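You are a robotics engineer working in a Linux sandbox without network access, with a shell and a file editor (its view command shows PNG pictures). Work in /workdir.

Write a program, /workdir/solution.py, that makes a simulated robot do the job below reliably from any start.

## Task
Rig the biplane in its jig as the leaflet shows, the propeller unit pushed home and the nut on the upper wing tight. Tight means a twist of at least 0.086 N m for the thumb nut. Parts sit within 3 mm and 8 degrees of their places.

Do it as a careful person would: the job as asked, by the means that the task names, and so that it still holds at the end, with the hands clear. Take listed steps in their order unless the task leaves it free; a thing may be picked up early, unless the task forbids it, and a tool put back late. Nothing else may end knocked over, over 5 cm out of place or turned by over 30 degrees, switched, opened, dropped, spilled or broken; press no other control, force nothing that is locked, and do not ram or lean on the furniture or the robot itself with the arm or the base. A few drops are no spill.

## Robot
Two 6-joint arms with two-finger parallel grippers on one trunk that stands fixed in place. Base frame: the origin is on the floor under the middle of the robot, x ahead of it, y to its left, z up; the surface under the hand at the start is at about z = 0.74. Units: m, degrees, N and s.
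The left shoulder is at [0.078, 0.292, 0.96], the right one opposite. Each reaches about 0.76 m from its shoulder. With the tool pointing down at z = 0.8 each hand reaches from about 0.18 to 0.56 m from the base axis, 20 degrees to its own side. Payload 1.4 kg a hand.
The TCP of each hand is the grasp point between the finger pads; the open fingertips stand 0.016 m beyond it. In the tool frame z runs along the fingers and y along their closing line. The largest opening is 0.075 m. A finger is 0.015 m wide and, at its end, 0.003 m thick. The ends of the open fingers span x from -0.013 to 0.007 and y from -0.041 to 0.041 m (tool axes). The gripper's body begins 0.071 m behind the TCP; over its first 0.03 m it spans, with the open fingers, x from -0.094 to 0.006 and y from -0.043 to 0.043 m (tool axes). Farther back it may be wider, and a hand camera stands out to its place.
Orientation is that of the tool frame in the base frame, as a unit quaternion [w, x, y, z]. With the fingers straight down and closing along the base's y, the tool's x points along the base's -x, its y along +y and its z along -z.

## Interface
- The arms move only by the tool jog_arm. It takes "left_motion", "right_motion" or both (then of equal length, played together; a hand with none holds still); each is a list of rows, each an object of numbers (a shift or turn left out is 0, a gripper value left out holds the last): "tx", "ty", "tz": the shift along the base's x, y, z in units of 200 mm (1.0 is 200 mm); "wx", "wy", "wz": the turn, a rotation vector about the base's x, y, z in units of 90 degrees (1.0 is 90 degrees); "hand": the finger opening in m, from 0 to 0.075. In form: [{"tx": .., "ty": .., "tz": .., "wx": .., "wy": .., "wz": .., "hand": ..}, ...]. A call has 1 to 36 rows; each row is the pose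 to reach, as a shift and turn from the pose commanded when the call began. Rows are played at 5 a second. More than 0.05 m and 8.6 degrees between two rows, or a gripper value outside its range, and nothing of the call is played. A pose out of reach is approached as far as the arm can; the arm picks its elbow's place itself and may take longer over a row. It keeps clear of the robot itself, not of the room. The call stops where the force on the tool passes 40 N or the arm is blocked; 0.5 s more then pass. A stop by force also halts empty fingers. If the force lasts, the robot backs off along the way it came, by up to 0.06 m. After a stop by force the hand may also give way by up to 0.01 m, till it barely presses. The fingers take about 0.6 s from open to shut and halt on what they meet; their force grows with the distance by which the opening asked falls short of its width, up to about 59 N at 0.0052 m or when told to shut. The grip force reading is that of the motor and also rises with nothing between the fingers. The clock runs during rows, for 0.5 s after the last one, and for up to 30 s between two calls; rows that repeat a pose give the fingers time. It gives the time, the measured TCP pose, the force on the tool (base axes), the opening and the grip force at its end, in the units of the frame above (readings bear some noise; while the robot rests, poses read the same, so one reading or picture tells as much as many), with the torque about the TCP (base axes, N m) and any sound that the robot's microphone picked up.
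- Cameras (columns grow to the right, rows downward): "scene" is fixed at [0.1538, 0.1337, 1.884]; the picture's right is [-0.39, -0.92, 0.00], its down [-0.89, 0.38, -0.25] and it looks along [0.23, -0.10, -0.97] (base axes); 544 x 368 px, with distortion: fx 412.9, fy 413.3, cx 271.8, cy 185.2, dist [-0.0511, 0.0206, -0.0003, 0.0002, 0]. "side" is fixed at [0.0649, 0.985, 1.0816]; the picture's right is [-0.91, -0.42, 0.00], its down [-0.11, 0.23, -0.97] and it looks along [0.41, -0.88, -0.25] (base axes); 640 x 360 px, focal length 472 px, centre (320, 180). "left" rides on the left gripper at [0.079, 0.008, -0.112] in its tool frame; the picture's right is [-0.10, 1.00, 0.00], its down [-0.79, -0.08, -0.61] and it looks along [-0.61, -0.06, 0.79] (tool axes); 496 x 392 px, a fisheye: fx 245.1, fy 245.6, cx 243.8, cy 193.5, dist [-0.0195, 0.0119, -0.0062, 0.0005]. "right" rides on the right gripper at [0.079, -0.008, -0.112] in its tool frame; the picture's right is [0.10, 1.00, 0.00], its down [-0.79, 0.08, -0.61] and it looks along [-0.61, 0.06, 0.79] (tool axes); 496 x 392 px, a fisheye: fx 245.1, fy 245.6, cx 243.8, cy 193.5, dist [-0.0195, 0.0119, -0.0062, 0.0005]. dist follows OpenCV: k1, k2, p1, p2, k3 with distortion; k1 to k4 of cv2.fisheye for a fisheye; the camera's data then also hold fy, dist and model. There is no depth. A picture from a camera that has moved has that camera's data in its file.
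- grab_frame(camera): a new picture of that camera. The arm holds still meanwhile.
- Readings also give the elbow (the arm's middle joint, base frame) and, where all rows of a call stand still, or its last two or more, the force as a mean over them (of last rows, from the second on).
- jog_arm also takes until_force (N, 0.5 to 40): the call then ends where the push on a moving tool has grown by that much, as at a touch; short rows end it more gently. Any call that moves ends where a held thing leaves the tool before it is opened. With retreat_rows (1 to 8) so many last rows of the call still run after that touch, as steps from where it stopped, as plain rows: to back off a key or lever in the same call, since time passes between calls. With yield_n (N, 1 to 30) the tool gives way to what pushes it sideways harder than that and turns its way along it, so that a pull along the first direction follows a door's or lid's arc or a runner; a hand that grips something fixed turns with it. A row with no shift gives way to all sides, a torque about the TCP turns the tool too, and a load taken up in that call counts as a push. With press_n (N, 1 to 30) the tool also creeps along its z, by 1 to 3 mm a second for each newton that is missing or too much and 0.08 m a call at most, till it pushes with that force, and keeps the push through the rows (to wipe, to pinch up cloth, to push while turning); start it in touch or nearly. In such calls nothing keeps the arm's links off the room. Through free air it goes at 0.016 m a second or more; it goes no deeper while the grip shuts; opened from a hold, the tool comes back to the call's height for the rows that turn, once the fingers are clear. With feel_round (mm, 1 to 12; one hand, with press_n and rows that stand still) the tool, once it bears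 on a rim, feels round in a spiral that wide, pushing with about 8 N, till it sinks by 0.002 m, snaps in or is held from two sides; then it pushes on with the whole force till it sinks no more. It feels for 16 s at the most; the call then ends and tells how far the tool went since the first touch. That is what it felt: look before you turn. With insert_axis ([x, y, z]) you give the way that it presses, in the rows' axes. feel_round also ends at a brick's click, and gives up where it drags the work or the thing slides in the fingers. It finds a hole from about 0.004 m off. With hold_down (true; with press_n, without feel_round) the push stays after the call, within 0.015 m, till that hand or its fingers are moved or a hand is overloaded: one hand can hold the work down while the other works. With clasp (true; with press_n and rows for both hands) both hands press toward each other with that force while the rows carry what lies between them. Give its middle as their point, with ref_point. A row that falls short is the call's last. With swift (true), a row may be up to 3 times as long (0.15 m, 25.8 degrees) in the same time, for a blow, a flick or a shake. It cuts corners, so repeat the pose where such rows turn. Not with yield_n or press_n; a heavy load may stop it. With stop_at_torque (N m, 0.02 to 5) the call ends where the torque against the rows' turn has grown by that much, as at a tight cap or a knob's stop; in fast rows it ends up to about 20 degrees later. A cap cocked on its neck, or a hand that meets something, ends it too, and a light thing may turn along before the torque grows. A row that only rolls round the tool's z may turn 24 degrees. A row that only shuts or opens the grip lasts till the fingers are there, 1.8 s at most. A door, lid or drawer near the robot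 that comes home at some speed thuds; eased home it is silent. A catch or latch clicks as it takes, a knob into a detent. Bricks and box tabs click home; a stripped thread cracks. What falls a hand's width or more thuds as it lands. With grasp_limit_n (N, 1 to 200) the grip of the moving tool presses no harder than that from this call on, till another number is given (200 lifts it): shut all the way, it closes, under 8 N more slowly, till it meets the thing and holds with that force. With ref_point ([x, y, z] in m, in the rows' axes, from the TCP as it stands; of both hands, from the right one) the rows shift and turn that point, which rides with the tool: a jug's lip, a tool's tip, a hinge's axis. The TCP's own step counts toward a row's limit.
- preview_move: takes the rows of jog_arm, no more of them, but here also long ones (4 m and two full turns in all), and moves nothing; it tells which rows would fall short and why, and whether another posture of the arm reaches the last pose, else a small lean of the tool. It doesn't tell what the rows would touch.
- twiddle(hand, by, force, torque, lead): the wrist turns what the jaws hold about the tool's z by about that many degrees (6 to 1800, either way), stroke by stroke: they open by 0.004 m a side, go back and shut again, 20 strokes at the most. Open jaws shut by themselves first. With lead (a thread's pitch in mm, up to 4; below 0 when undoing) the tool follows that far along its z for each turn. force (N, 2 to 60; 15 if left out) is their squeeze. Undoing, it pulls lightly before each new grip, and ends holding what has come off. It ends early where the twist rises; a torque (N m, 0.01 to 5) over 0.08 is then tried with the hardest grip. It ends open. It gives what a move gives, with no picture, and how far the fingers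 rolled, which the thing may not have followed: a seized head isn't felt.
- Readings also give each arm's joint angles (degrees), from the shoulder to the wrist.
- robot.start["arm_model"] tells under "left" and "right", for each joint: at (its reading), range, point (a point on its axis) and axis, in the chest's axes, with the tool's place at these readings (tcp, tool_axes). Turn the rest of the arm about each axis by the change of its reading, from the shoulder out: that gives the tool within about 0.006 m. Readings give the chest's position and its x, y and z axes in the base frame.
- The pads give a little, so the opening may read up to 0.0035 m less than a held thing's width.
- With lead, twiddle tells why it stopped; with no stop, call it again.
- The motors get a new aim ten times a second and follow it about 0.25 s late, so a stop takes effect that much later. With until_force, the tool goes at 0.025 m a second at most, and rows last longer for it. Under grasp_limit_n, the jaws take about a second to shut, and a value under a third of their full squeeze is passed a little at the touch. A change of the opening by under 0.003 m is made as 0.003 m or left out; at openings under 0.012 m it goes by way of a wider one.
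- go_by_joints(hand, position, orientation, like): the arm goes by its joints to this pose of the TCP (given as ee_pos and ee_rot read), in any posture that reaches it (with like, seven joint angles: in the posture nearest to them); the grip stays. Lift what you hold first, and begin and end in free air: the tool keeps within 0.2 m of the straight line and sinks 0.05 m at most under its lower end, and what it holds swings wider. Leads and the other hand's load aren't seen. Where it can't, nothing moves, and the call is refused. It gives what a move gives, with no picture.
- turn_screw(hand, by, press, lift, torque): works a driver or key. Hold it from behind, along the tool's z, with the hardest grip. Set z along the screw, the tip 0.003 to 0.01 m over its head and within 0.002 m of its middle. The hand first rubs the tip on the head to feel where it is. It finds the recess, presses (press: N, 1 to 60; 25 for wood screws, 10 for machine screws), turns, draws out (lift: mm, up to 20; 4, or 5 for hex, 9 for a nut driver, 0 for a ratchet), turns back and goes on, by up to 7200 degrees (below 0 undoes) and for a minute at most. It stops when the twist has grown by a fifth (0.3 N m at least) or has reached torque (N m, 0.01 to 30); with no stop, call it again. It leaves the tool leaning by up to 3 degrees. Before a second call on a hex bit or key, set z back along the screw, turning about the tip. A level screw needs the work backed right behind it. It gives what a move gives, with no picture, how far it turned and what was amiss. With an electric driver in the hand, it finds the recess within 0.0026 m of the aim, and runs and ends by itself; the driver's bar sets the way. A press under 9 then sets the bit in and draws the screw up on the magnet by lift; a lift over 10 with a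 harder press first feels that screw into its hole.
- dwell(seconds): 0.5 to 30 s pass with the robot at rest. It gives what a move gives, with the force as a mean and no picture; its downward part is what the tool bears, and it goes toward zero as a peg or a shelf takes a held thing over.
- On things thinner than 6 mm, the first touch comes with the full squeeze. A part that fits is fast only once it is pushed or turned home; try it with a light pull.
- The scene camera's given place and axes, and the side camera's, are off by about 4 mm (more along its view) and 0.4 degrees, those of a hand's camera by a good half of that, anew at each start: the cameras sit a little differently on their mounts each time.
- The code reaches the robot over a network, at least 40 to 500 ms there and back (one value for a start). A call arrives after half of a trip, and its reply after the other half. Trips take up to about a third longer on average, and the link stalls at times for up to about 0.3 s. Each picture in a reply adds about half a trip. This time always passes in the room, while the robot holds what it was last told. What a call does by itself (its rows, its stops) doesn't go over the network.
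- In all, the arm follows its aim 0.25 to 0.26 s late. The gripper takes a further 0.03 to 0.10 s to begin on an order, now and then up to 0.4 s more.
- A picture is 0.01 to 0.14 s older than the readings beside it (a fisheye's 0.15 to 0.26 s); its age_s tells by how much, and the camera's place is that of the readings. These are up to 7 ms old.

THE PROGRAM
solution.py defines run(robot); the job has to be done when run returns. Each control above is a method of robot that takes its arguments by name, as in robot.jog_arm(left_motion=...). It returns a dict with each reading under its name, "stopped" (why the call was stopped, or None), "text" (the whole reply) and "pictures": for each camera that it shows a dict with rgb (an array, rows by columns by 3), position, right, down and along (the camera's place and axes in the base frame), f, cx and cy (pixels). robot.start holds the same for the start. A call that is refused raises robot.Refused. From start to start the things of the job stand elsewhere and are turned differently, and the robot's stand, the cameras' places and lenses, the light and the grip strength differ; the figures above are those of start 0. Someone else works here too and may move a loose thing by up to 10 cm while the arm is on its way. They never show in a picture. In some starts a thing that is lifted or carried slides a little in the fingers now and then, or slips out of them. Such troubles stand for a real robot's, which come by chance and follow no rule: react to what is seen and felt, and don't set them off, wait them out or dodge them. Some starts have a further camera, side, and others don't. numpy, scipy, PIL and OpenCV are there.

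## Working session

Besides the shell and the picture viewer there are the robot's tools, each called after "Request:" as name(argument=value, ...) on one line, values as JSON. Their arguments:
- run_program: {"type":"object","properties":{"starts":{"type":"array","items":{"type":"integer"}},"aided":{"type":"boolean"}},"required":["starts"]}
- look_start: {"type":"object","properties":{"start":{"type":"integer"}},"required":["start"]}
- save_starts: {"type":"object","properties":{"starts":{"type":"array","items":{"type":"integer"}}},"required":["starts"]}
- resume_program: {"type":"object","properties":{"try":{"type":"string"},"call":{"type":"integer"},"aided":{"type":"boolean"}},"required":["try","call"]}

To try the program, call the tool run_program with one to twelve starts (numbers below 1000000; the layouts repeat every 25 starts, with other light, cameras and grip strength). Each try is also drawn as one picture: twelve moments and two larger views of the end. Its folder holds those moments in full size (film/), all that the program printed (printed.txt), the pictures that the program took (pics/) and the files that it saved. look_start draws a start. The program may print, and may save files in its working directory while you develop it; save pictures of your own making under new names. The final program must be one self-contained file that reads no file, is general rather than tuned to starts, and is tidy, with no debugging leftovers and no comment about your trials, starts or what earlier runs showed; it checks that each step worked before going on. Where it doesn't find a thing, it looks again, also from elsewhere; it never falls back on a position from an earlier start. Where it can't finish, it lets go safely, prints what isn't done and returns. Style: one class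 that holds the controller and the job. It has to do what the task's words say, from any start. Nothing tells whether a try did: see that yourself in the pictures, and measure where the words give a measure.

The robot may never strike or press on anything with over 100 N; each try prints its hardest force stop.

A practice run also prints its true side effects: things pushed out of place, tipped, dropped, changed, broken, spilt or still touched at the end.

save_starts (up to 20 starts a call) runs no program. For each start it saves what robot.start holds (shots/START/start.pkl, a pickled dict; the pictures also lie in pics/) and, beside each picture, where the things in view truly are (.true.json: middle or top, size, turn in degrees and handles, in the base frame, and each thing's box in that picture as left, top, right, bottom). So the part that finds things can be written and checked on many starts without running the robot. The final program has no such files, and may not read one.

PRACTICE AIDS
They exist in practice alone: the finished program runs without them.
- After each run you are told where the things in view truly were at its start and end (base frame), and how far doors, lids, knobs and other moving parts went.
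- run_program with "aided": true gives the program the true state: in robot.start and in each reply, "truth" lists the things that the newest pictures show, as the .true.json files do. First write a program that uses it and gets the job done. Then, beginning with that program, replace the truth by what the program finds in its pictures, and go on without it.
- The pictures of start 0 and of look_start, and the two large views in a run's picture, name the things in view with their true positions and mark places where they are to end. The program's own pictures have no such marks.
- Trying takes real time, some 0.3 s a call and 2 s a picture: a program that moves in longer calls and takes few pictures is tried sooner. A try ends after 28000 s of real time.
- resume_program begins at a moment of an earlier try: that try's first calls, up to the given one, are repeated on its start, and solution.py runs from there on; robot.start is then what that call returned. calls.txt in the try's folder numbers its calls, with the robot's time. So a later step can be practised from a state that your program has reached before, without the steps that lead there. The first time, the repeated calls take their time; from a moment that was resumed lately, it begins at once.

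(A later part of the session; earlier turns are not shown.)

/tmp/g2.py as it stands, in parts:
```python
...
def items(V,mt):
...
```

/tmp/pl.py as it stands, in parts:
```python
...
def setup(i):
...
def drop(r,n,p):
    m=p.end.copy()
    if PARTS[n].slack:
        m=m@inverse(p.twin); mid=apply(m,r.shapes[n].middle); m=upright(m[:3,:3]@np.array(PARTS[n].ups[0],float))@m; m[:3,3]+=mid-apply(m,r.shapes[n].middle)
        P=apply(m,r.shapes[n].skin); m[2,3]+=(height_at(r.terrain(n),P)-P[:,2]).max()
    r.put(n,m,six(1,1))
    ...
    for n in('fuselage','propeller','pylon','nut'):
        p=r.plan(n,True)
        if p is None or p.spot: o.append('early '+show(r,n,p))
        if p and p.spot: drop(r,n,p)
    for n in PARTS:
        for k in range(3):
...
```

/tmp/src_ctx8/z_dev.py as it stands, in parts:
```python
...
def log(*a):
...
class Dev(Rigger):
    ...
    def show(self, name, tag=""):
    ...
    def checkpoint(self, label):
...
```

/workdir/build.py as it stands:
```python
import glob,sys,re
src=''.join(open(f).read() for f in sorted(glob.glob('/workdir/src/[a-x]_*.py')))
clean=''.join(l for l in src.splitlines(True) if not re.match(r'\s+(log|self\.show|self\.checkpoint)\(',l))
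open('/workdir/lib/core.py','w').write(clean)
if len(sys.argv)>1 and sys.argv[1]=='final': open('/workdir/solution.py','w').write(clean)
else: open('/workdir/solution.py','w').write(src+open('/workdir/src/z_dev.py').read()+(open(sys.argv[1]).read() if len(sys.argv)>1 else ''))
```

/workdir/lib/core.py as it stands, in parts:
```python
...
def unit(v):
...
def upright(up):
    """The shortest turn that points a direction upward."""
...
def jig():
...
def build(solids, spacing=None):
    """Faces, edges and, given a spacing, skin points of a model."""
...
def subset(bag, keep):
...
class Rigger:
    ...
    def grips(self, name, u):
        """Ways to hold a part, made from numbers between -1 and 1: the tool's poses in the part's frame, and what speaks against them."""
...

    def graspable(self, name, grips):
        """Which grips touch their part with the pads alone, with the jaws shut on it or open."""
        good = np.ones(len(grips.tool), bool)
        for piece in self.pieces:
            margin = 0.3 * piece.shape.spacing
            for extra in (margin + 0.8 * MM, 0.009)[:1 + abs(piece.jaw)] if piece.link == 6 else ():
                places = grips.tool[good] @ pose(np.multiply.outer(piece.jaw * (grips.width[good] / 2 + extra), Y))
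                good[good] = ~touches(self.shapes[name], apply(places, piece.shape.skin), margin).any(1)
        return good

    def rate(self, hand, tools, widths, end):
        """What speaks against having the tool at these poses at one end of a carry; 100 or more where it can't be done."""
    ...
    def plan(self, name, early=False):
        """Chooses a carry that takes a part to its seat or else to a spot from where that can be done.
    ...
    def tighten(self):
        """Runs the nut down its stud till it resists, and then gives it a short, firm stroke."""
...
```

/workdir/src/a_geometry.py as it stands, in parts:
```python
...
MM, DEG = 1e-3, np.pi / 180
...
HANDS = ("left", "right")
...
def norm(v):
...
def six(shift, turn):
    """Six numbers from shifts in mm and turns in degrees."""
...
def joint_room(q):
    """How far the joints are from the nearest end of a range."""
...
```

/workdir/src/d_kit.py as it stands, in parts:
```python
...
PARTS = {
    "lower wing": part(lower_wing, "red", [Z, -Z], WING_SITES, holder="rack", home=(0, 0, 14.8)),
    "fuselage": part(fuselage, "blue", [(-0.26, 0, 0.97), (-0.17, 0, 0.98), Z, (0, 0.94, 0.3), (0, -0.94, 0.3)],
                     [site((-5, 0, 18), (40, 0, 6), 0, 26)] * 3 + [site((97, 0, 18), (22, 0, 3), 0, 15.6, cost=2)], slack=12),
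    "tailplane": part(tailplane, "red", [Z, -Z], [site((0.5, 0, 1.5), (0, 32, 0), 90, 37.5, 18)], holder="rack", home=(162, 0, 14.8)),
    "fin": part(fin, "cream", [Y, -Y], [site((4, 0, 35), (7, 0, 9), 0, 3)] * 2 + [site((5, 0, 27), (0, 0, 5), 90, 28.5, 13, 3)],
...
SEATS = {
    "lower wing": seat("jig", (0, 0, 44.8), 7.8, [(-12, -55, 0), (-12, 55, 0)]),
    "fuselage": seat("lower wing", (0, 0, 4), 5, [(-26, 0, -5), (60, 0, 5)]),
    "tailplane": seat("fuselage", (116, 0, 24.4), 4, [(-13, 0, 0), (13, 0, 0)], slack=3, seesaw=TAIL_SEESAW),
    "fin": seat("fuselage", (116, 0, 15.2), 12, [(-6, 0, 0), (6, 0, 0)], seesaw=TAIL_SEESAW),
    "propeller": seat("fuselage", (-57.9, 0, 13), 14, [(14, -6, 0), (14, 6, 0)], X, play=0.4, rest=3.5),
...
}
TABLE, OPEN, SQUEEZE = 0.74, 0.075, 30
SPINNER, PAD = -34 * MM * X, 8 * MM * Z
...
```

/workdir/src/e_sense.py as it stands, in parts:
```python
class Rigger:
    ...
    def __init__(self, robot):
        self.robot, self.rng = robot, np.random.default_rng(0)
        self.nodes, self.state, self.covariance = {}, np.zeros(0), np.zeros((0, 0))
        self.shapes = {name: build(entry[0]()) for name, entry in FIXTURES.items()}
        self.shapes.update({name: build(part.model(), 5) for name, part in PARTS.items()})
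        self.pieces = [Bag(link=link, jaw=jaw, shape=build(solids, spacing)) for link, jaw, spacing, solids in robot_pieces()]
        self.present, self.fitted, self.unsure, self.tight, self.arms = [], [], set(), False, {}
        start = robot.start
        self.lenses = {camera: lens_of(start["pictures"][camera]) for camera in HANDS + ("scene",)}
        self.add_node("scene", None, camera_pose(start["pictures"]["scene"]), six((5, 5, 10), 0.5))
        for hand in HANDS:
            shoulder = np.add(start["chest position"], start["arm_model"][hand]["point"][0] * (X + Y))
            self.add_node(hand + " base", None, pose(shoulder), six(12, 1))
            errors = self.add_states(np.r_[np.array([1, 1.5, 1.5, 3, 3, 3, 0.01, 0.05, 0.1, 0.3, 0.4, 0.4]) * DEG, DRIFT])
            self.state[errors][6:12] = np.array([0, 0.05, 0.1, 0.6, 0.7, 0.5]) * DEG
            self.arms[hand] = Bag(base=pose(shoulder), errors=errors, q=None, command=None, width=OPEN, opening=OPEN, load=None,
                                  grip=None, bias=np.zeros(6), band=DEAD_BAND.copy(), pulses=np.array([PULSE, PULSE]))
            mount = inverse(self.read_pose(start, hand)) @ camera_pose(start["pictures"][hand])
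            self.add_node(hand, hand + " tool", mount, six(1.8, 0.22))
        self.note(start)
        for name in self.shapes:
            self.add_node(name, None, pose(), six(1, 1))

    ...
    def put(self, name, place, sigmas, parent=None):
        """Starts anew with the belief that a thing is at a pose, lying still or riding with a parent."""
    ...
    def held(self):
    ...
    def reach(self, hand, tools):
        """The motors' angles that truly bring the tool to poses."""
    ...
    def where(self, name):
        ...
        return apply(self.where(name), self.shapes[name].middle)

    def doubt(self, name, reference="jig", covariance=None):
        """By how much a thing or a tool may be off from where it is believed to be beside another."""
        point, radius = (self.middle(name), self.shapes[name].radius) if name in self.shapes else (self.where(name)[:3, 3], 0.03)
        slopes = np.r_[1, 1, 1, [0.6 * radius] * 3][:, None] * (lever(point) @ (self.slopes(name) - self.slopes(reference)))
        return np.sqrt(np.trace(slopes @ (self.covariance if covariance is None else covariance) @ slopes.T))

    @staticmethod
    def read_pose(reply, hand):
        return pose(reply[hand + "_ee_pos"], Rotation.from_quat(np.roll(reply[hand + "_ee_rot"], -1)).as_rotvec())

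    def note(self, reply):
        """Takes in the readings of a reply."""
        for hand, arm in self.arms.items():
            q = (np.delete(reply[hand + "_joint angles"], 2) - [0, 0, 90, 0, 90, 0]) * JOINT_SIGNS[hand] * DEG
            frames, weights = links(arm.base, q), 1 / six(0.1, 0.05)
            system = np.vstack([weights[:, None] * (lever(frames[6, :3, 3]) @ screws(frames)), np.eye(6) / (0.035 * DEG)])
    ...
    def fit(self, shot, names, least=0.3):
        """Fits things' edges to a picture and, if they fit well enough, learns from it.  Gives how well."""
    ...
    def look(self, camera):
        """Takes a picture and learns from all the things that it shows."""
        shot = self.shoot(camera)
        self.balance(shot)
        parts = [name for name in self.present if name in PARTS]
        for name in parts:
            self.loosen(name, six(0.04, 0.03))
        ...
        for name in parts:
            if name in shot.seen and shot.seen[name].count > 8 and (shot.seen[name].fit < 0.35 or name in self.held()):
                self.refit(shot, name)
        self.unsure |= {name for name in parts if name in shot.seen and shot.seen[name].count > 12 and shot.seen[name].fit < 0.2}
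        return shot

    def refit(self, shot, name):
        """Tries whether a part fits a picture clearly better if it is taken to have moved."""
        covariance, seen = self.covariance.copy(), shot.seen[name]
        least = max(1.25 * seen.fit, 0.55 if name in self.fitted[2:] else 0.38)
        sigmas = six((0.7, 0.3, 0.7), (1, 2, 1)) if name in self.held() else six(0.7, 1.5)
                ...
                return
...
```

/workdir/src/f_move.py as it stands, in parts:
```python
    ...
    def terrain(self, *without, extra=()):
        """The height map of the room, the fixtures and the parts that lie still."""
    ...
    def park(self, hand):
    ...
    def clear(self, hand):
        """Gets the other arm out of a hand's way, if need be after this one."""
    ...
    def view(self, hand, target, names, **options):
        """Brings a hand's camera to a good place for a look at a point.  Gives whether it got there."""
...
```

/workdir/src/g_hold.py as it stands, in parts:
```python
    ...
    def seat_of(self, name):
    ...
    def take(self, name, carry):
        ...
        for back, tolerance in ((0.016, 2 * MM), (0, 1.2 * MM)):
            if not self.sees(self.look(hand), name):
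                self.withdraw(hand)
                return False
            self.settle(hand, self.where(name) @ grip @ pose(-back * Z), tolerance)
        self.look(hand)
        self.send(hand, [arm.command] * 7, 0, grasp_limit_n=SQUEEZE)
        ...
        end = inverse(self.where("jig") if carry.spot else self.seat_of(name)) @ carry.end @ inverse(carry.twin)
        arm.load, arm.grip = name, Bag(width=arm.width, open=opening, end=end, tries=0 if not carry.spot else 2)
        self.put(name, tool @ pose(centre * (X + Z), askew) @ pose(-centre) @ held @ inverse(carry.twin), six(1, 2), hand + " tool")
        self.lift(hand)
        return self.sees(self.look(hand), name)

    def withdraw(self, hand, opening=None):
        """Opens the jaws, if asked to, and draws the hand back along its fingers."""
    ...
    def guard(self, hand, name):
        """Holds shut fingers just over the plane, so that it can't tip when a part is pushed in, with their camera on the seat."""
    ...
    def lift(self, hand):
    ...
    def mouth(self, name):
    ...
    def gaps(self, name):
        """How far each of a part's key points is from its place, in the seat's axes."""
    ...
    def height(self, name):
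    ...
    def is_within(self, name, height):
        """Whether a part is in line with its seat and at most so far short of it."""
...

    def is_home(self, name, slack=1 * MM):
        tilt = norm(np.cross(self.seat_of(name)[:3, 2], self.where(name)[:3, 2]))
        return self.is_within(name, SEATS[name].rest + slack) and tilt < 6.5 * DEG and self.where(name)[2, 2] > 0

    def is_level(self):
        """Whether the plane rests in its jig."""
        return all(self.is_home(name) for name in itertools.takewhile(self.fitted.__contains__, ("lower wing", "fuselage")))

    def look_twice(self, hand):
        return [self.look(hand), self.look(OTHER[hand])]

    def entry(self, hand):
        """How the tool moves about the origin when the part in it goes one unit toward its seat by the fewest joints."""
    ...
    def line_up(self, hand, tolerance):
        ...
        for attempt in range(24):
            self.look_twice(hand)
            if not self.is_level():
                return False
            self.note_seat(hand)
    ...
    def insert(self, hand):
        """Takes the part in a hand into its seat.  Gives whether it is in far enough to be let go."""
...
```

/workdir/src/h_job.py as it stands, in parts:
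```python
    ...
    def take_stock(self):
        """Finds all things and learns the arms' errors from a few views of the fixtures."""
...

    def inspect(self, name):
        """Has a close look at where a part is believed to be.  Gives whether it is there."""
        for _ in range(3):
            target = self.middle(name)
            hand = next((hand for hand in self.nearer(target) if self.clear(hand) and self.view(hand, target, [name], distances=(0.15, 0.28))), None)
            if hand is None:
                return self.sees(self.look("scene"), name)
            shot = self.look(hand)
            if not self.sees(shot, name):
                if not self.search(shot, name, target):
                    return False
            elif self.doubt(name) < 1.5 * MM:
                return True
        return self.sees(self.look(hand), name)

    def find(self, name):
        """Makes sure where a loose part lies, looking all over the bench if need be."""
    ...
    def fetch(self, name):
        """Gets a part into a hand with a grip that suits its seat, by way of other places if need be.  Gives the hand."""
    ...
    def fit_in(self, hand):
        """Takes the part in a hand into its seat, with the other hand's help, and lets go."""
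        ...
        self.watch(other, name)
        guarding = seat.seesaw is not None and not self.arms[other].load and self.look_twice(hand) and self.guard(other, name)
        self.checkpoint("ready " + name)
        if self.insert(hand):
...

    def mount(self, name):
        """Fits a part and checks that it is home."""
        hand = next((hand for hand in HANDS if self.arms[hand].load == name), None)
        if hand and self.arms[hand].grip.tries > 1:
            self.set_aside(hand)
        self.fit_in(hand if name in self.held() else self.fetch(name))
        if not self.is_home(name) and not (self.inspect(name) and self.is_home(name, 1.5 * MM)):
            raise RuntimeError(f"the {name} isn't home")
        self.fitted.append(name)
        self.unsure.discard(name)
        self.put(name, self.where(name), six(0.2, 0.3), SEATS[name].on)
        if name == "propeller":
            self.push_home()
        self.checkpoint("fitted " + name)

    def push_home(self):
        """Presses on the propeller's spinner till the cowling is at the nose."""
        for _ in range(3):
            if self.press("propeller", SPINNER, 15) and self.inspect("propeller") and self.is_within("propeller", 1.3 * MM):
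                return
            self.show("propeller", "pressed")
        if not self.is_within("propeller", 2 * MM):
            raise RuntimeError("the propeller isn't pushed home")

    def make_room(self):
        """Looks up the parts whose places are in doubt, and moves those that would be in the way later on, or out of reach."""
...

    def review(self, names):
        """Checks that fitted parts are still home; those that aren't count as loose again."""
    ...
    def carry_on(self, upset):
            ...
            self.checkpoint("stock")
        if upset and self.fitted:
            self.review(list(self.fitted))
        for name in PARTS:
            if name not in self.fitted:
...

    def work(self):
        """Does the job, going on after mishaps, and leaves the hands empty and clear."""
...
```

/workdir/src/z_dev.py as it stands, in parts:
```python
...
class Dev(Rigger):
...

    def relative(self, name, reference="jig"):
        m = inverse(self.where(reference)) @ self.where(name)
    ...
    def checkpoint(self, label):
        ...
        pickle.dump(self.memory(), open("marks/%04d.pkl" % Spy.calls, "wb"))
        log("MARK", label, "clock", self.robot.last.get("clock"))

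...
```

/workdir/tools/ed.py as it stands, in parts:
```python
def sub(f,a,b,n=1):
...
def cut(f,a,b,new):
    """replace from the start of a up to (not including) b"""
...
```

```bash
cd /workdir; python3 - <<'E'
import sys; sys.path.insert(0,'tools')
from ed import *
sub('d_kit.py','TABLE, OPEN, SQUEEZE','''# The two parts that carry all others, and the parts that are locked in by a later one.
PLANE = ("lower wing", "fuselage")
LOCKS = {"fuselage": "upper wing", "tailplane": "fin", "pylon": "upper wing", "left strut": "upper wing", "right strut": "upper wing", "upper wing": "nut"}
TABLE, OPEN, SQUEEZE''')
sub('e_sense.py','self.present, self.fitted, self.unsure, self.tight, self.arms = [], [], set(), False, {}','self.present, self.fitted, self.unsure, self.arms = [], [], set(), {}\n        self.surveyed = self.tight = False')
sub('e_sense.py','0.55 if name in self.fitted[2:] else 0.38','0.55 if name in self.fitted and name not in PLANE else 0.38')
sub('e_sense.py','''            if name in shot.seen and shot.seen[name].count > 8 and (shot.seen[name].fit < 0.35 or name in self.held()):
                self.refit(shot, name)
''','''            if name in shot.seen and shot.seen[name].count > 8:
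                if shot.seen[name].fit < 0.35 or name in self.held():
                    self.refit(shot, name)
                if name in self.fitted and name != "nut" and not self.is_home(name, 0.5 * MM):
                    self.reseat(shot, name)
''')
sub('e_sense.py','''    @staticmethod
    def sees(''','''    def reseat(self, shot, name):
        """Takes a part to be in its seat if that fits a picture as well as the present belief."""
        state, covariance, node, seen = self.state.copy(), self.covariance.copy(), Bag(**vars(self.nodes[name])), shot.seen[name]
        self.put(name, self.seat_of(name), six(0.4, 0.8), SEATS[name].on)
        if self.fit(shot, [name], 0) is None or shot.seen[name].fit < max(0.95 * seen.fit, 0.3):
            self.state, self.covariance, self.nodes[name], shot.seen[name] = state, covariance, node, seen
        log("reseat", name, "%.2f %.2f" % (seen.fit, shot.seen[name].fit), self.gaps(name).ravel() / MM)

    @staticmethod
    def sees(''')
cut('g_hold.py','    def is_home(self','    def look_twice','''    def is_home(self, name, slack=1 * MM):
        """Whether a part is as far in its seat as it goes when let go, give or take a slack."""
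        seat, tilt = SEATS[name], norm(self.seat_of(name)[:3, 2] - self.where(name)[:3, 2])
        if name == "nut":
            return norm(self.gaps(name)[0, :2]) < 1 * MM + slack and self.height(name) < seat.rest + slack and tilt < 12 * DEG
        return self.is_within(name, seat.rest + slack) and (-self.gaps(name) @ seat.way).max() < seat.rest + 1.4 * slack and tilt < 6.5 * DEG

    def is_level(self):
        """Whether the plane rests in its jig."""
        return all(self.is_home(name) for name in itertools.takewhile(self.fitted.__contains__, PLANE))

''')
sub('g_hold.py','''        self.lift(hand)
        return self.sees(self.look(hand), name)
''','''        self.lift(hand)
        self.look(hand)
        return True
''')
sub('g_hold.py','tries=0 if not carry.spot else 2','tries=2 * carry.spot')
sub('h_job.py','''        guarding = seat.seesaw is not None and not self.arms[other].load and self.look_twice(hand) and self.guard(other, name)
''','''        if not any([self.sees(shot, name) for shot in self.look_twice(hand)]):
            raise RuntimeError(f"the {name} can't be made out in the hand")
        guarding = seat.seesaw is not None and not self.arms[other].load and self.guard(other, name)
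''')
sub('h_job.py','''        self.look_twice(hand)
        self.show(name, "released")
''','')
cut('h_job.py','    def mount(self','    def push_home','''    def mount(self, name):
        """Fits a part and checks that it is home."""
        hand = next((hand for hand in HANDS if self.arms[hand].load == name), None) or self.fetch(name)
        self.fit_in(hand)
        self.fitted.append(name)
        if not self.confirm(name, self.look_twice(hand)):
            raise RuntimeError(f"the {name} isn't home")
        self.unsure.discard(name)
        if name == "propeller":
            self.push_home()
        self.checkpoint("fitted " + name)

    def confirm(self, name, shots):
        """Whether some pictures or a closer look show a fitted part at home.  If not, it counts as loose again."""
        self.show(name, "confirm " + name)
        home = any(self.sees(shot, name) for shot in shots) and self.is_home(name) or self.inspect(name) and self.is_home(name, 1.5 * MM)
        if home:
            self.put(name, self.where(name), six(0.2, 0.3), SEATS[name].on)
        else:
            self.show(name, "DISPLACED " + name)
            self.fitted.remove(name)
            self.put(name, self.where(name), six(1, 1.5))
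        return home

''')
cut('h_job.py','    def review(self','    def work(self','''    def review(self):
        """Checks those fitted parts that could still be put right.  Gives whether all are home."""
        for hand in HANDS:
            if not self.park(hand):
                self.lift(hand)
        shots = [self.look(hand) for hand in HANDS if self.clear(hand) and self.view(hand, self.mouth("pylon"), self.fitted, distances=(0.22, 0.32))]
        return all([self.confirm(name, shots) for name in reversed(PARTS) if name in self.fitted and LOCKS.get(name) not in self.fitted])

    def carry_on(self, upset):
        """Does what is left of the job, after a check of the plane if something has gone wrong."""
        if not self.surveyed:
            self.take_stock()
            self.checkpoint("stock")
        while upset and self.fitted and not self.review():
            pass
        for hand, arm in self.arms.items():
            if arm.load and arm.grip.tries > 1:
                self.set_aside(hand)
        for name in PARTS:
            if name not in self.fitted:
                self.make_room()
                self.mount(name)
        if not self.tight:
            self.tighten()
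            self.checkpoint("tight")
        if not self.review():
            raise RuntimeError("a part has left its place")
        if not self.is_within("propeller", 1.3 * MM):
            self.push_home()

''')
sub('h_job.py','''        while upset and self.fitted and not self.review():
            pass
''','''        if upset and self.fitted:
            self.review()
''')
sub('h_job.py','''        return all([self.confirm(name, shots) for name in reversed(PARTS) if name in self.fitted and LOCKS.get(name) not in self.fitted])
''','''        count = len(self.fitted)
        for name in reversed(PARTS):
            if name in self.fitted and LOCKS.get(name) not in self.fitted:
                self.confirm(name, shots)
        return len(self.fitted) == count
''')
sub('h_job.py','''                    self.look(hand)
            self.park(hand)

''','''                    self.look(hand)
            self.park(hand)
        self.surveyed = True

''')
sub('z_dev.py','''    def relative(self''','''    def inspect(self, name):
        found = super().inspect(name)
        log("inspect", name, found, *((self.relative(name), "doubt %.1f" % (self.doubt(name) / MM)) if found else ()))
        return found

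    def put_down(self, hand):
        name = self.arms[hand].load
        done = super().put_down(hand)
        log("put_down", name, done, self.relative(name))
        return done

    def set_aside(self, hand):
        log("set_aside", self.arms[hand].load)
        return super().set_aside(hand)

    def relative(self''')
sub('z_dev.py','''log("MARK", label, "clock", self.robot.last.get("clock"))''','''log("MARK", label, "clock", self.robot.last.get("clock"), "cpu %.0f" % time.process_time(), time.strftime("%H:%M:%S"))''')
E
python3 build.py; (python3 /tmp/pl.py 9 4 > /tmp/p1.txt 2>&1 & python3 /tmp/pl.py 8 11 > /tmp/p2.txt 2>&1; wait); cat /tmp/p1.txt /tmp/p2.txt
```

```text
9 early fus l>SPOT 2 L5|low l 0 L4|fus l 0 L13|tai l>SPOT 42 L4|tai l>SPOT 8 L3|tai r 5 L51|fin r 1 L33|pro r 2 L20|pyl r 1 L27|lef r 0 L22|rig r 0 L6|upp l 1 L6|nut r 1 L10 180s
4 early fus r>SPOT 2 L3|early pyl NONE|low l 0 L1|fus r 0 L7|tai l 5 L45|fin r 0 L17|pro r 2 L23|pyl NONE|lef r 0 L2|rig r 0 L2|upp l 0 L4|nut r 3 L38 185s
8 early fus r>SPOT 2 L5|low l 0 L5|fus r 0 L14|tai l>SPOT 42 L4|tai l>SPOT 42 L3|tai l>SPOT 42 L3|fin r 1 L41|pro r 2 L22|pyl r 0 L17|lef r 1 L35|rig r 0 L2|upp l 0 L10|nut r 1 L15 186s
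11 early fus r>SPOT 2 L0|early nut NONE|low l 0 L1|fus r 0 L4|tai l 5 L38|fin r 0 L30|pro r 2 L21|pyl r 3 L54|lef r 0 L25|rig r 0 L0|upp l 0 L0|nut NONE 178s
```

```bash
cd /workdir; python3 tools/lay.py 2>/dev/null | cut -c1-200 | head -30; grep -n "def rack" -A8 src/b_models.py; grep -n "def jig" -A16 src/b_models.py;  grep -n "def bench" -A5 src/b_models.py
```

```text
 0 J(0.465,0.115) F(  47,-100,39|  15,10) Py(-118, -80,11|-166, 0) N( 130,-158, 6|  96, 0) Pr( -54,-365,31| -90, 0) side
 1 J(0.415,0.015) F(  38,-182,38|  18, 9) Py(-101, -29,11|-170, 0) N(-105,-117, 6|  10, 0) Pr(  -5,-363,16| -91, 0) side
 2 J(0.465,-0.085) F( -62,-250,34|  88,13) Py( 173,-281,11|-179, 0) N(-100, -71, 6| 141, 0) Pr(  -8,-367,16| -92, 0) side
 3 J(0.465,0.115) F(   4, -16,40|-115,13) Py(-137, -23,11| 172, 0) N(-109,-130, 6| -54, 0) Pr( -54,-365,31| -90, 0) side
 4 J(0.415,-0.085) F(  59, -49,38|  55, 9) Py( 136,-306, 6|  66,90) N( -85, -98, 6|  41, 0) Pr( -53,-365,31| -90, 0) side
 5 J(0.415,0.115) F(  -5,  17,38| 115,14) Py( 148,-436,11| -32, 0) N( 185,-383, 6| 135, 0) Pr( -53,-365,31| -90, 0) side
 6 J(0.465,0.015) F( 112,-193,35|-157,15) Py(-128,-281,11| -85, 0) N( 228,-300, 6| -67, 0) Pr( -54,-364,31| -90, 0) side
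 7 J(0.415,-0.085) F(  61, -64,49|  65, 1) Py(-129,-108,11| 170, 0) N( -94,-231, 9| -86,90) Pr( -59,-364,31| -90, 0) side
 8 J(0.465,0.015) F(  39,-208,35|-174,14) Py(-123,-182,11|   8, 0) N(-108,-406, 6| 140, 0) Pr( -54,-364,31| -90, 0) side
 9 J(0.465,-0.035) F(  82, 106,35| -98,15) Py( 149,-269,11|-146, 0) N(  95,-138, 6|   9, 0) Pr( -54,-365,31| -90, 0) side
10 J(0.415,0.065) F(  64,   8,42| 178,12) Py( 212,-261,11|  10, 0) N( 135,-156, 6| -99, 0) Pr( -53,-364,31| -90, 0) side
11 J(0.415,0.015) F( -16, -88,38| -97, 9) Py( 254,-263,11|  47, 0) N(  71,-284, 9|   7,90) Pr( -60,-359,31| -90, 0) side
12 J(0.465,-0.035) F(  23,   3,58| 143, 1) Py( 194,-251,11|  58, 0) N(-109,-128, 6|-123, 0) Pr( -54,-365,31| -90, 0) side
13 J(0.465,0.015) F( -43, -55,38| 164,14) Py( 119,-451,11|  86, 0) N( 284,-252, 6| -54, 0) Pr( -53,-365,31| -86, 0) side
14 J(0.465,-0.035) F( -10, -86,38|  98,14) Py( 255,-269,11|-159, 0) N( -20,-448, 9| 174,90) Pr( -54,-365,31| -90, 0) side
15 J(0.465,0.065) F( 107, -11,42|  -7,12) Py(-121,-159,11| 180, 0) N(-113,-372, 6| 131, 0) Pr( -14,-363,21| -97,26) side
16 J(0.515,-0.035) F(  28,-214,57| -90, 0) Py(-104,-106,11| -38, 0) N(-114,-398, 6|-160, 0) Pr( -53,-365,31| -90, 0) side
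17 J(0.465,0.015) F(-109, -54,33|  18,12) Py(-118,-424,11|  19, 0) N( 111,-140, 6|-123, 0) Pr( -53,-361,31| -88, 0) side
18 J(0.415,0.115) F(  -7,  -3,40| -63,13) Py( 247,-430,11|-169, 0) N( 191,-176, 6| -63, 0) Pr( -53,-365,31| -90, 0) side
19 J(0.415,0.065) F( -71, -59,33|  21,12) Py( 140,-145,11| -73, 0) N( 143,-253, 6|  56, 0) Pr(  -6,-363,16| -85, 0) side
20 J(0.465,-0.085) F( -44,  24,38|  90,14) Py(-103, -43,11| -18, 0) N(-108, -87, 6|   4, 0) Pr( -54,-365,31| -90, 0) side
21 J(0.465,-0.085) F(  68, -76,49|  53, 1) Py(-103,-104,11|-179, 0) N( 157,-229, 6|  43, 0) Pr( -54,-365,31| -90, 0) side
22 J(0.465,-0.035) F( 131,-131,35|-180,15) Py(-120,-227,11|-144, 0) N( 284,-340, 6| -15, 0) Pr( -54,-365,31| -90, 0) side
23 J(0.465,-0.085) F( -47, -36,55| -25, 3) Py( -24,-235,16|  10, 0) N(  11,-243,11|  80, 0) Pr( -54,-365,31| -90, 0) side
24 J(0.465,0.115) F( -69, -50,33|-153,12) Py(  14,-224,16| 105, 0) N( 184,-275, 6|-149, 0) Pr(   7,-368,16| -71, 0) side
{'lower wing': {'name': 'lower wing', 'centre': [0.395, 0.42, 0.76], 'size': [0.28, 0.052, 0.011], 'yaw': -90.0, 'tilt': 0, 'foot_top_z': [0.755, 0.766], 'box': [215, 245, 332, 329]}, 'upper wing': {'
62:def rack():
63-    x0, x1, plate = -32.8, 201.3, 4.9
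64-    return [box(x0, x1, -69.8, 69.8, 0, plate, "grey")] + [box(x0, x1, k * 32, k * 40, plate, 14.7, "grey") for k in BOTH]
65-
66-
67-def stand():
68-    plate, x0, x1, wide, top = 4.7, -26.8, -18.8, 22, 43.6
69-    solids = [box(-90.8, 79.1, -46, 46, 0, plate, "grey"), box(x0, x1, -wide, wide, plate, top, "grey"),
70-              box(54.1, 60, -16, 16, plate, 58.4, "grey")]
49:def jig():
50-    plate, top, post, thick, wide, notch, ears = 8.6, 44.8, 80, 3, 16, 58.4, 63.5
51-    solids = [box(-68, 135.7, -110, 110, 0, plate, "mdf"),
52-              box(post - thick, post + thick, -wide, wide, plate, notch, "mdf", "burnt", 0)]
53-    for k in BOTH:
54-        solids += [box(-24, 24, k * 50, k * 60, plate, top, "mdf", "burnt", 1),
55-                   rod(-12, k * 55, 1.8, top, 52.6, "steel"),
56-                   prism([(k * 5.9, notch), (k * wide, notch), (k * wide, ears), (k * 10.3, ears)], post - thick, post + thick, "mdf", "burnt", 0)]
57-        solids += [mark(ring(0, 26.8, 9.1, 14), k * y, "burnt", 1) for y in (50, 60)]
58-        solids += [mark(ring(x, k * 100, 3.6, 8), plate, "steel") for x in (-58, 126)]
59-    return solids
60-
61-
62-def rack():
63-    x0, x1, plate = -32.8, 201.3, 4.9
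64-    return [box(x0, x1, -69.8, 69.8, 0, plate, "grey")] + [box(x0, x1, k * 32, k * 40, plate, 14.7, "grey") for k in BOTH]
65-
45:def bench():
46-    return [box(-150, 332, -469, 488.6, -25, 0, "green")]
47-
48-
49-def jig():
50-    plate, top, post, thick, wide, notch, ears = 8.6, 44.8, 80, 3, 16, 58.4, 63.5
```

```bash
cd /workdir; cat > /tmp/pd.py <<'E'
import sys; sys.path.insert(0,'/tmp')
from pl import *
i,name=int(sys.argv[1]),sys.argv[2]
r=setup(i)
for n in list(PARTS)[:list(PARTS).index(name)]:
    r.put(n,r.seat_of(n),six(1,1)); r.fitted.append(n)
print(r.where(name)[:3])
T=r.terrain(name)
for tag,place,rise in (('start',r.where(name),0.025),('seat',r.seat_of(name),SEATS[name].depth+.012)):
    u=r.rng.uniform(-1,1,(150000,19)); c=r.grips(name,u); c=subset(c,np.isfinite(c.cost))
    for hand in HANDS:
        tools=place@c.tool; q=r.reach(hand,tools); k=np.flatnonzero((joint_room(q)>0)&(tools[:,2,2]<.3))[:6000]
        d=subset(c,k); n1=len(k); d=subset(d,r.graspable(name,d))
        cost=r.rate(hand,place@d.tool,d.width,Bag(terrain=T,rise=rise*Z))+d.cost if len(d.cost) else np.zeros(0)
        ok=cost<100
        print(tag,hand,'reach',n1,'graspable',len(d.cost),'free',ok.sum(),'best',np.sort(cost)[:3])
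        if ok.any():
            t=(place@d.tool)[ok]; az=np.degrees(np.arctan2(t[:,1,2],t[:,0,2])); le=np.degrees(np.arccos(-t[:,2,2]))
            print('   lean',np.percentile(le,[0,10,50,90,100]),'az',np.percentile(az,[0,10,50,90,100]))
            for j in np.argsort(cost)[:3]: print('    ',cost[j].round(1),'centre',d.centre[j]/MM,'dir',(place@d.tool[j])[:3,2],'close',(place@d.tool[j])[:3,1],'q',r.reach(hand,place@d.tool[j])/DEG)
E
(python3 /tmp/pd.py 8 tailplane > /tmp/p1.txt 2>&1; python3 /tmp/pd.py 4 pylon >> /tmp/p1.txt 2>&1 & python3 /tmp/pd.py 11 nut > /tmp/p2.txt 2>&1; wait); cat /tmp/p1.txt /tmp/p2.txt
```

```text
[[1.   0.   0.   0.56]
 [0.   1.   0.   0.32]
 [0.   0.   1.   0.75]]
start left reach 6000 graspable 3390 free 157 best [0.59 0.62 0.63]
   lean [ 0.3   3.09 15.18 37.56 49.05] az [-160.79  -92.04   84.01   96.93  160.94]
     0.6 centre [0.5  7.87 1.5 ] dir [ 0.02  0.03 -1.  ] close [1.   0.   0.02] q [ -2.63  61.31 -30.2   56.32   1.9   87.37]
     0.6 centre [0.5 0.2 1.5] dir [-0.01  0.13 -0.99] close [ 1.    0.   -0.01] q [ -5.13  64.59 -35.69  60.84   7.28  84.83]
     0.6 centre [ 0.5  -1.66  1.5 ] dir [ 0.02  0.2  -0.98] close [1.   0.   0.02] q [ -6.83  63.86 -32.89  57.91  11.63  83.03]
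start right reach 0 graspable 0 free 0 best []
seat left reach 6000 graspable 2858 free 597 best [1.01 1.01 1.18]
   lean [11.29 23.4  46.86 70.58 78.22] az [-93.65 -90.47 -82.13 -57.   -21.74]
     1.0 centre [ 0.5  31.65  1.5 ] dir [ 0.02 -0.61 -0.79] close [-1.    0.   -0.02] q [ -12.24   70.66  -47.27   54.61  -36.86 -105.3 ]
     1.0 centre [ 0.5  31.25  1.5 ] dir [ 0.02 -0.66 -0.75] close [-1.    0.   -0.03] q [ -11.89   70.35  -44.61   51.06  -40.07 -105.54]
     1.2 centre [ 0.5  30.17  1.5 ] dir [ 0.01 -0.81 -0.59] close [1.   0.   0.03] q [-15.19  65.97 -42.97  44.37 -51.14  65.5 ]
seat right reach 6000 graspable 2860 free 586 best [1.48 1.58 1.58]
   lean [16.31 28.52 52.26 71.16 78.12] az [32.12 65.51 83.46 91.06 94.01]
     1.5 centre [  0.5  -30.47   1.5 ] dir [-0.01  0.89 -0.46] close [-1.    0.    0.01] q [ 16.17  67.48 -41.8   35.15  58.85 -57.79]
     1.6 centre [  0.5  -29.94   1.5 ] dir [-0.01  0.92 -0.4 ] close [-1.    0.    0.03] q [ 15.22  67.11 -38.47  29.77  62.78 -55.45]
     1.6 centre [  0.5  -29.14   1.5 ] dir [-0.01  0.88 -0.47] close [-1.    0.    0.03] q [ 16.02  68.72 -44.13  37.52  58.89 -58.09]
[[-0.91 -0.    0.41  0.55]
 [ 0.41 -0.    0.91 -0.4 ]
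 [ 0.    1.    0.    0.75]]
start left reach 0 graspable 0 free 0 best []
start right reach 6000 graspable 6000 free 7 best [5.84 6.36 7.12]
   lean [ 2.37  6.34 19.95 23.93 24.84] az [-114. -114. -114.   66.   66.]
     5.8 centre [ 0.    1.96 16.87] dir [ 0.06  0.14 -0.99] close [-0.91  0.41  0.  ] q [ -7.87  64.32 -36.15  58.     8.67 -73.68]
     6.4 centre [ 0.    0.42 17.52] dir [ 0.14  0.31 -0.94] close [-0.91  0.41  0.  ] q [-11.72  61.09 -29.62  52.78  19.61 -76.96]
     7.1 centre [ 0.   -1.03 17.86] dir [-0.02 -0.04 -1.  ] close [-0.91  0.41  0.  ] q [ -3.95  70.78 -47.21  65.96  -2.27 -69.93]
seat left reach 6000 graspable 6000 free 1370 best [0.34 0.51 0.55]
   lean [15.89 22.22 47.91 72.17 81.  ] az [-90. -90.   0.   0.   0.]
     0.3 centre [ 2.05  0.   14.03] dir [ 0.4   0.   -0.92] close [0. 1. 0.] q [-50.11  53.   -31.83  51.61  18.01 -47.63]
     0.5 centre [-2.37  0.   14.34] dir [ 0.53  0.   -0.85] close [0. 1. 0.] q [-52.62  47.03 -19.21  39.84  25.02 -48.01]
     0.5 centre [-3.    0.   16.19] dir [ 0.44  0.   -0.9 ] close [0. 1. 0.] q [-51.3   50.05 -26.26  47.45  20.38 -48.21]
seat right reach 6000 graspable 6000 free 1666 best [0.19 0.19 0.19]
   lean [ 0.03  4.66 25.94 61.34 77.29] az [-90.   0.  90.  90. 180.]
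     0.2 centre [ 0.8   0.   14.93] dir [ 0.18  0.   -0.98] close [0. 1. 0.] q [30.6  35.59 -1.81 46.2  -5.16 30.21]
     0.2 centre [-2.63  0.   14.45] dir [ 0.07  0.   -1.  ] close [0. 1. 0.] q [29.53 40.07 -9.16 54.32 -2.02 29.47]
     0.2 centre [-0.07  0.   15.2 ] dir [ 0.13  0.   -0.99] close [0. 1. 0.] q [30.09 37.53 -5.12 49.83 -3.77 29.88]
[[-0.12 -0.    0.99  0.48]
 [ 0.99 -0.    0.12 -0.27]
 [ 0.    1.    0.    0.75]]
start left reach 6000 graspable 6000 free 0 best [103.74 103.74 103.75]
start right reach 6000 graspable 6000 free 0 best [103.01 103.01 103.02]
seat left reach 6000 graspable 6000 free 2045 best [0.06 0.1  0.1 ]
   lean [ 0.03  4.08 26.61 66.93 83.77] az [-177. -126.  -24.   45.  180.]
     0.1 centre [0.  0.  8.4] dir [ 0.06  0.03 -1.  ] close [-0.45  0.89  0.  ] q [-36.12  44.62 -22.84  65.19   3.53 -63.06]
     0.1 centre [0.   0.   8.74] dir [ 0.03 -0.02 -1.  ] close [0.5  0.87 0.  ] q [-39.03  51.58 -35.07  70.49   0.27  -9.03]
     0.1 centre [0.   0.   8.34] dir [ 0.13 -0.03 -0.99] close [0.21 0.98 0.  ] q [-38.63  43.95 -22.14  59.91   3.48 -26.42]
seat right reach 6000 graspable 6000 free 2051 best [0.1  0.1  0.12]
   lean [ 0.03  4.86 27.07 69.46 84.27] az [-87. -39.  27. 126. 171.]
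     0.1 centre [0.   0.   8.34] dir [ 0.13 -0.03 -0.99] close [0.21 0.98 0.  ] q [ 40.68  48.6  -30.47  65.83  -6.19  52.42]
     0.1 centre [0.   0.   9.43] dir [ 0.11  0.08 -0.99] close [-0.59  0.81  0.  ] q [ 42.4   49.35 -31.74  63.16  -0.88   6.34]
     0.1 centre [0.   0.   8.74] dir [ 0.03 -0.02 -1.  ] close [0.5  0.87 0.  ] q [ 38.32  50.5  -33.11  70.7   -1.62  68.31]
```

```bash
cd /workdir; env | grep -i thread; python3 -c "import threadpoolctl" ; time python3 /tmp/pl.py 9; export OMP_NUM_THREADS=1 OPENBLAS_NUM_THREADS=1; time (python3 /tmp/pl.py 9 & python3 /tmp/pl.py 9; wait); grep "MARK" runs/033_start9/log.txt | head -5
```

```text
9 early fus l>SPOT 2 L5|low l 0 L4|fus l 0 L13|tai l>SPOT 42 L4|tai l>SPOT 8 L3|tai r 5 L51|fin r 1 L33|pro r 2 L20|pyl r 1 L27|lef r 0 L22|rig r 0 L6|upp l 1 L6|nut r 1 L10 97s
9 early fus l>SPOT 2 L5|low l 0 L4|fus l 0 L13|tai l>SPOT 42 L4|tai l>SPOT 8 L3|tai r 5 L51|fin r 1 L33|pro r 2 L20|pyl r 1 L27|lef r 0 L22|rig r 0 L6|upp l 1 L6|nut r 1 L10 100s
9 early fus l>SPOT 2 L5|low l 0 L4|fus l 0 L13|tai l>SPOT 42 L4|tai l>SPOT 8 L3|tai r 5 L51|fin r 1 L33|pro r 2 L20|pyl r 1 L27|lef r 0 L22|rig r 0 L6|upp l 1 L6|nut r 1 L10 100s
[272] MARK ready propeller clock 552.8
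[298] MARK entered propeller clock 579.9
[301] MARK inserted propeller clock 583.2
[320] MARK fitted propeller clock 623.8
[337] MARK taken pylon clock 655.8Traceback (most recent call last):
  File "<string>", line 1, in <module>
    import threadpoolctl
ModuleNotFoundError: No module named 'threadpoolctl'

real	1m39.675s
user	2m6.948s
sys	0m3.056s

real	1m43.311s
user	3m19.426s
sys	0m4.545s
```

```bash
cd /workdir
python3 - <<'E'
s=open('/tmp/pl.py').read()
s=s.replace("m=upright(m[:3,:3]@np.array(PARTS[n].ups[0],float))@m;","ups=[unit(np.array(u,float)) for u in PARTS[n].ups if u is PARTS[n].ups[0] or np.dot(u,PARTS[n].ups[0])<.5]; ups+=[np.cross(Z,X)*np.cos(a)+X*np.sin(a) for a in np.arange(0,6.28,.05 if n=='nut' else 1.5708)]*(n in('nut','pylon')); m=upright(m[:3,:3]@max(ups,key=lambda u:m[2,:3]@u))@m;")
s=s.replace("""        p=r.plan(n,True)
        if p is None or p.spot: o.append('early '+show(r,n,p))
        if p and p.spot: drop(r,n,p)
""","""      for k in range(4):
        p=r.plan(n,True)
        if p is None or p.spot: o.append('early '+show(r,n,p))
        if p and p.spot: drop(r,n,p)
        else: break
""")
open('/tmp/pl.py','w').write(s)
E
cp /tmp/pl.py tools/pl.py; ls resume.txt
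```

```text
ls: cannot access 'resume.txt': No such file or directory
```

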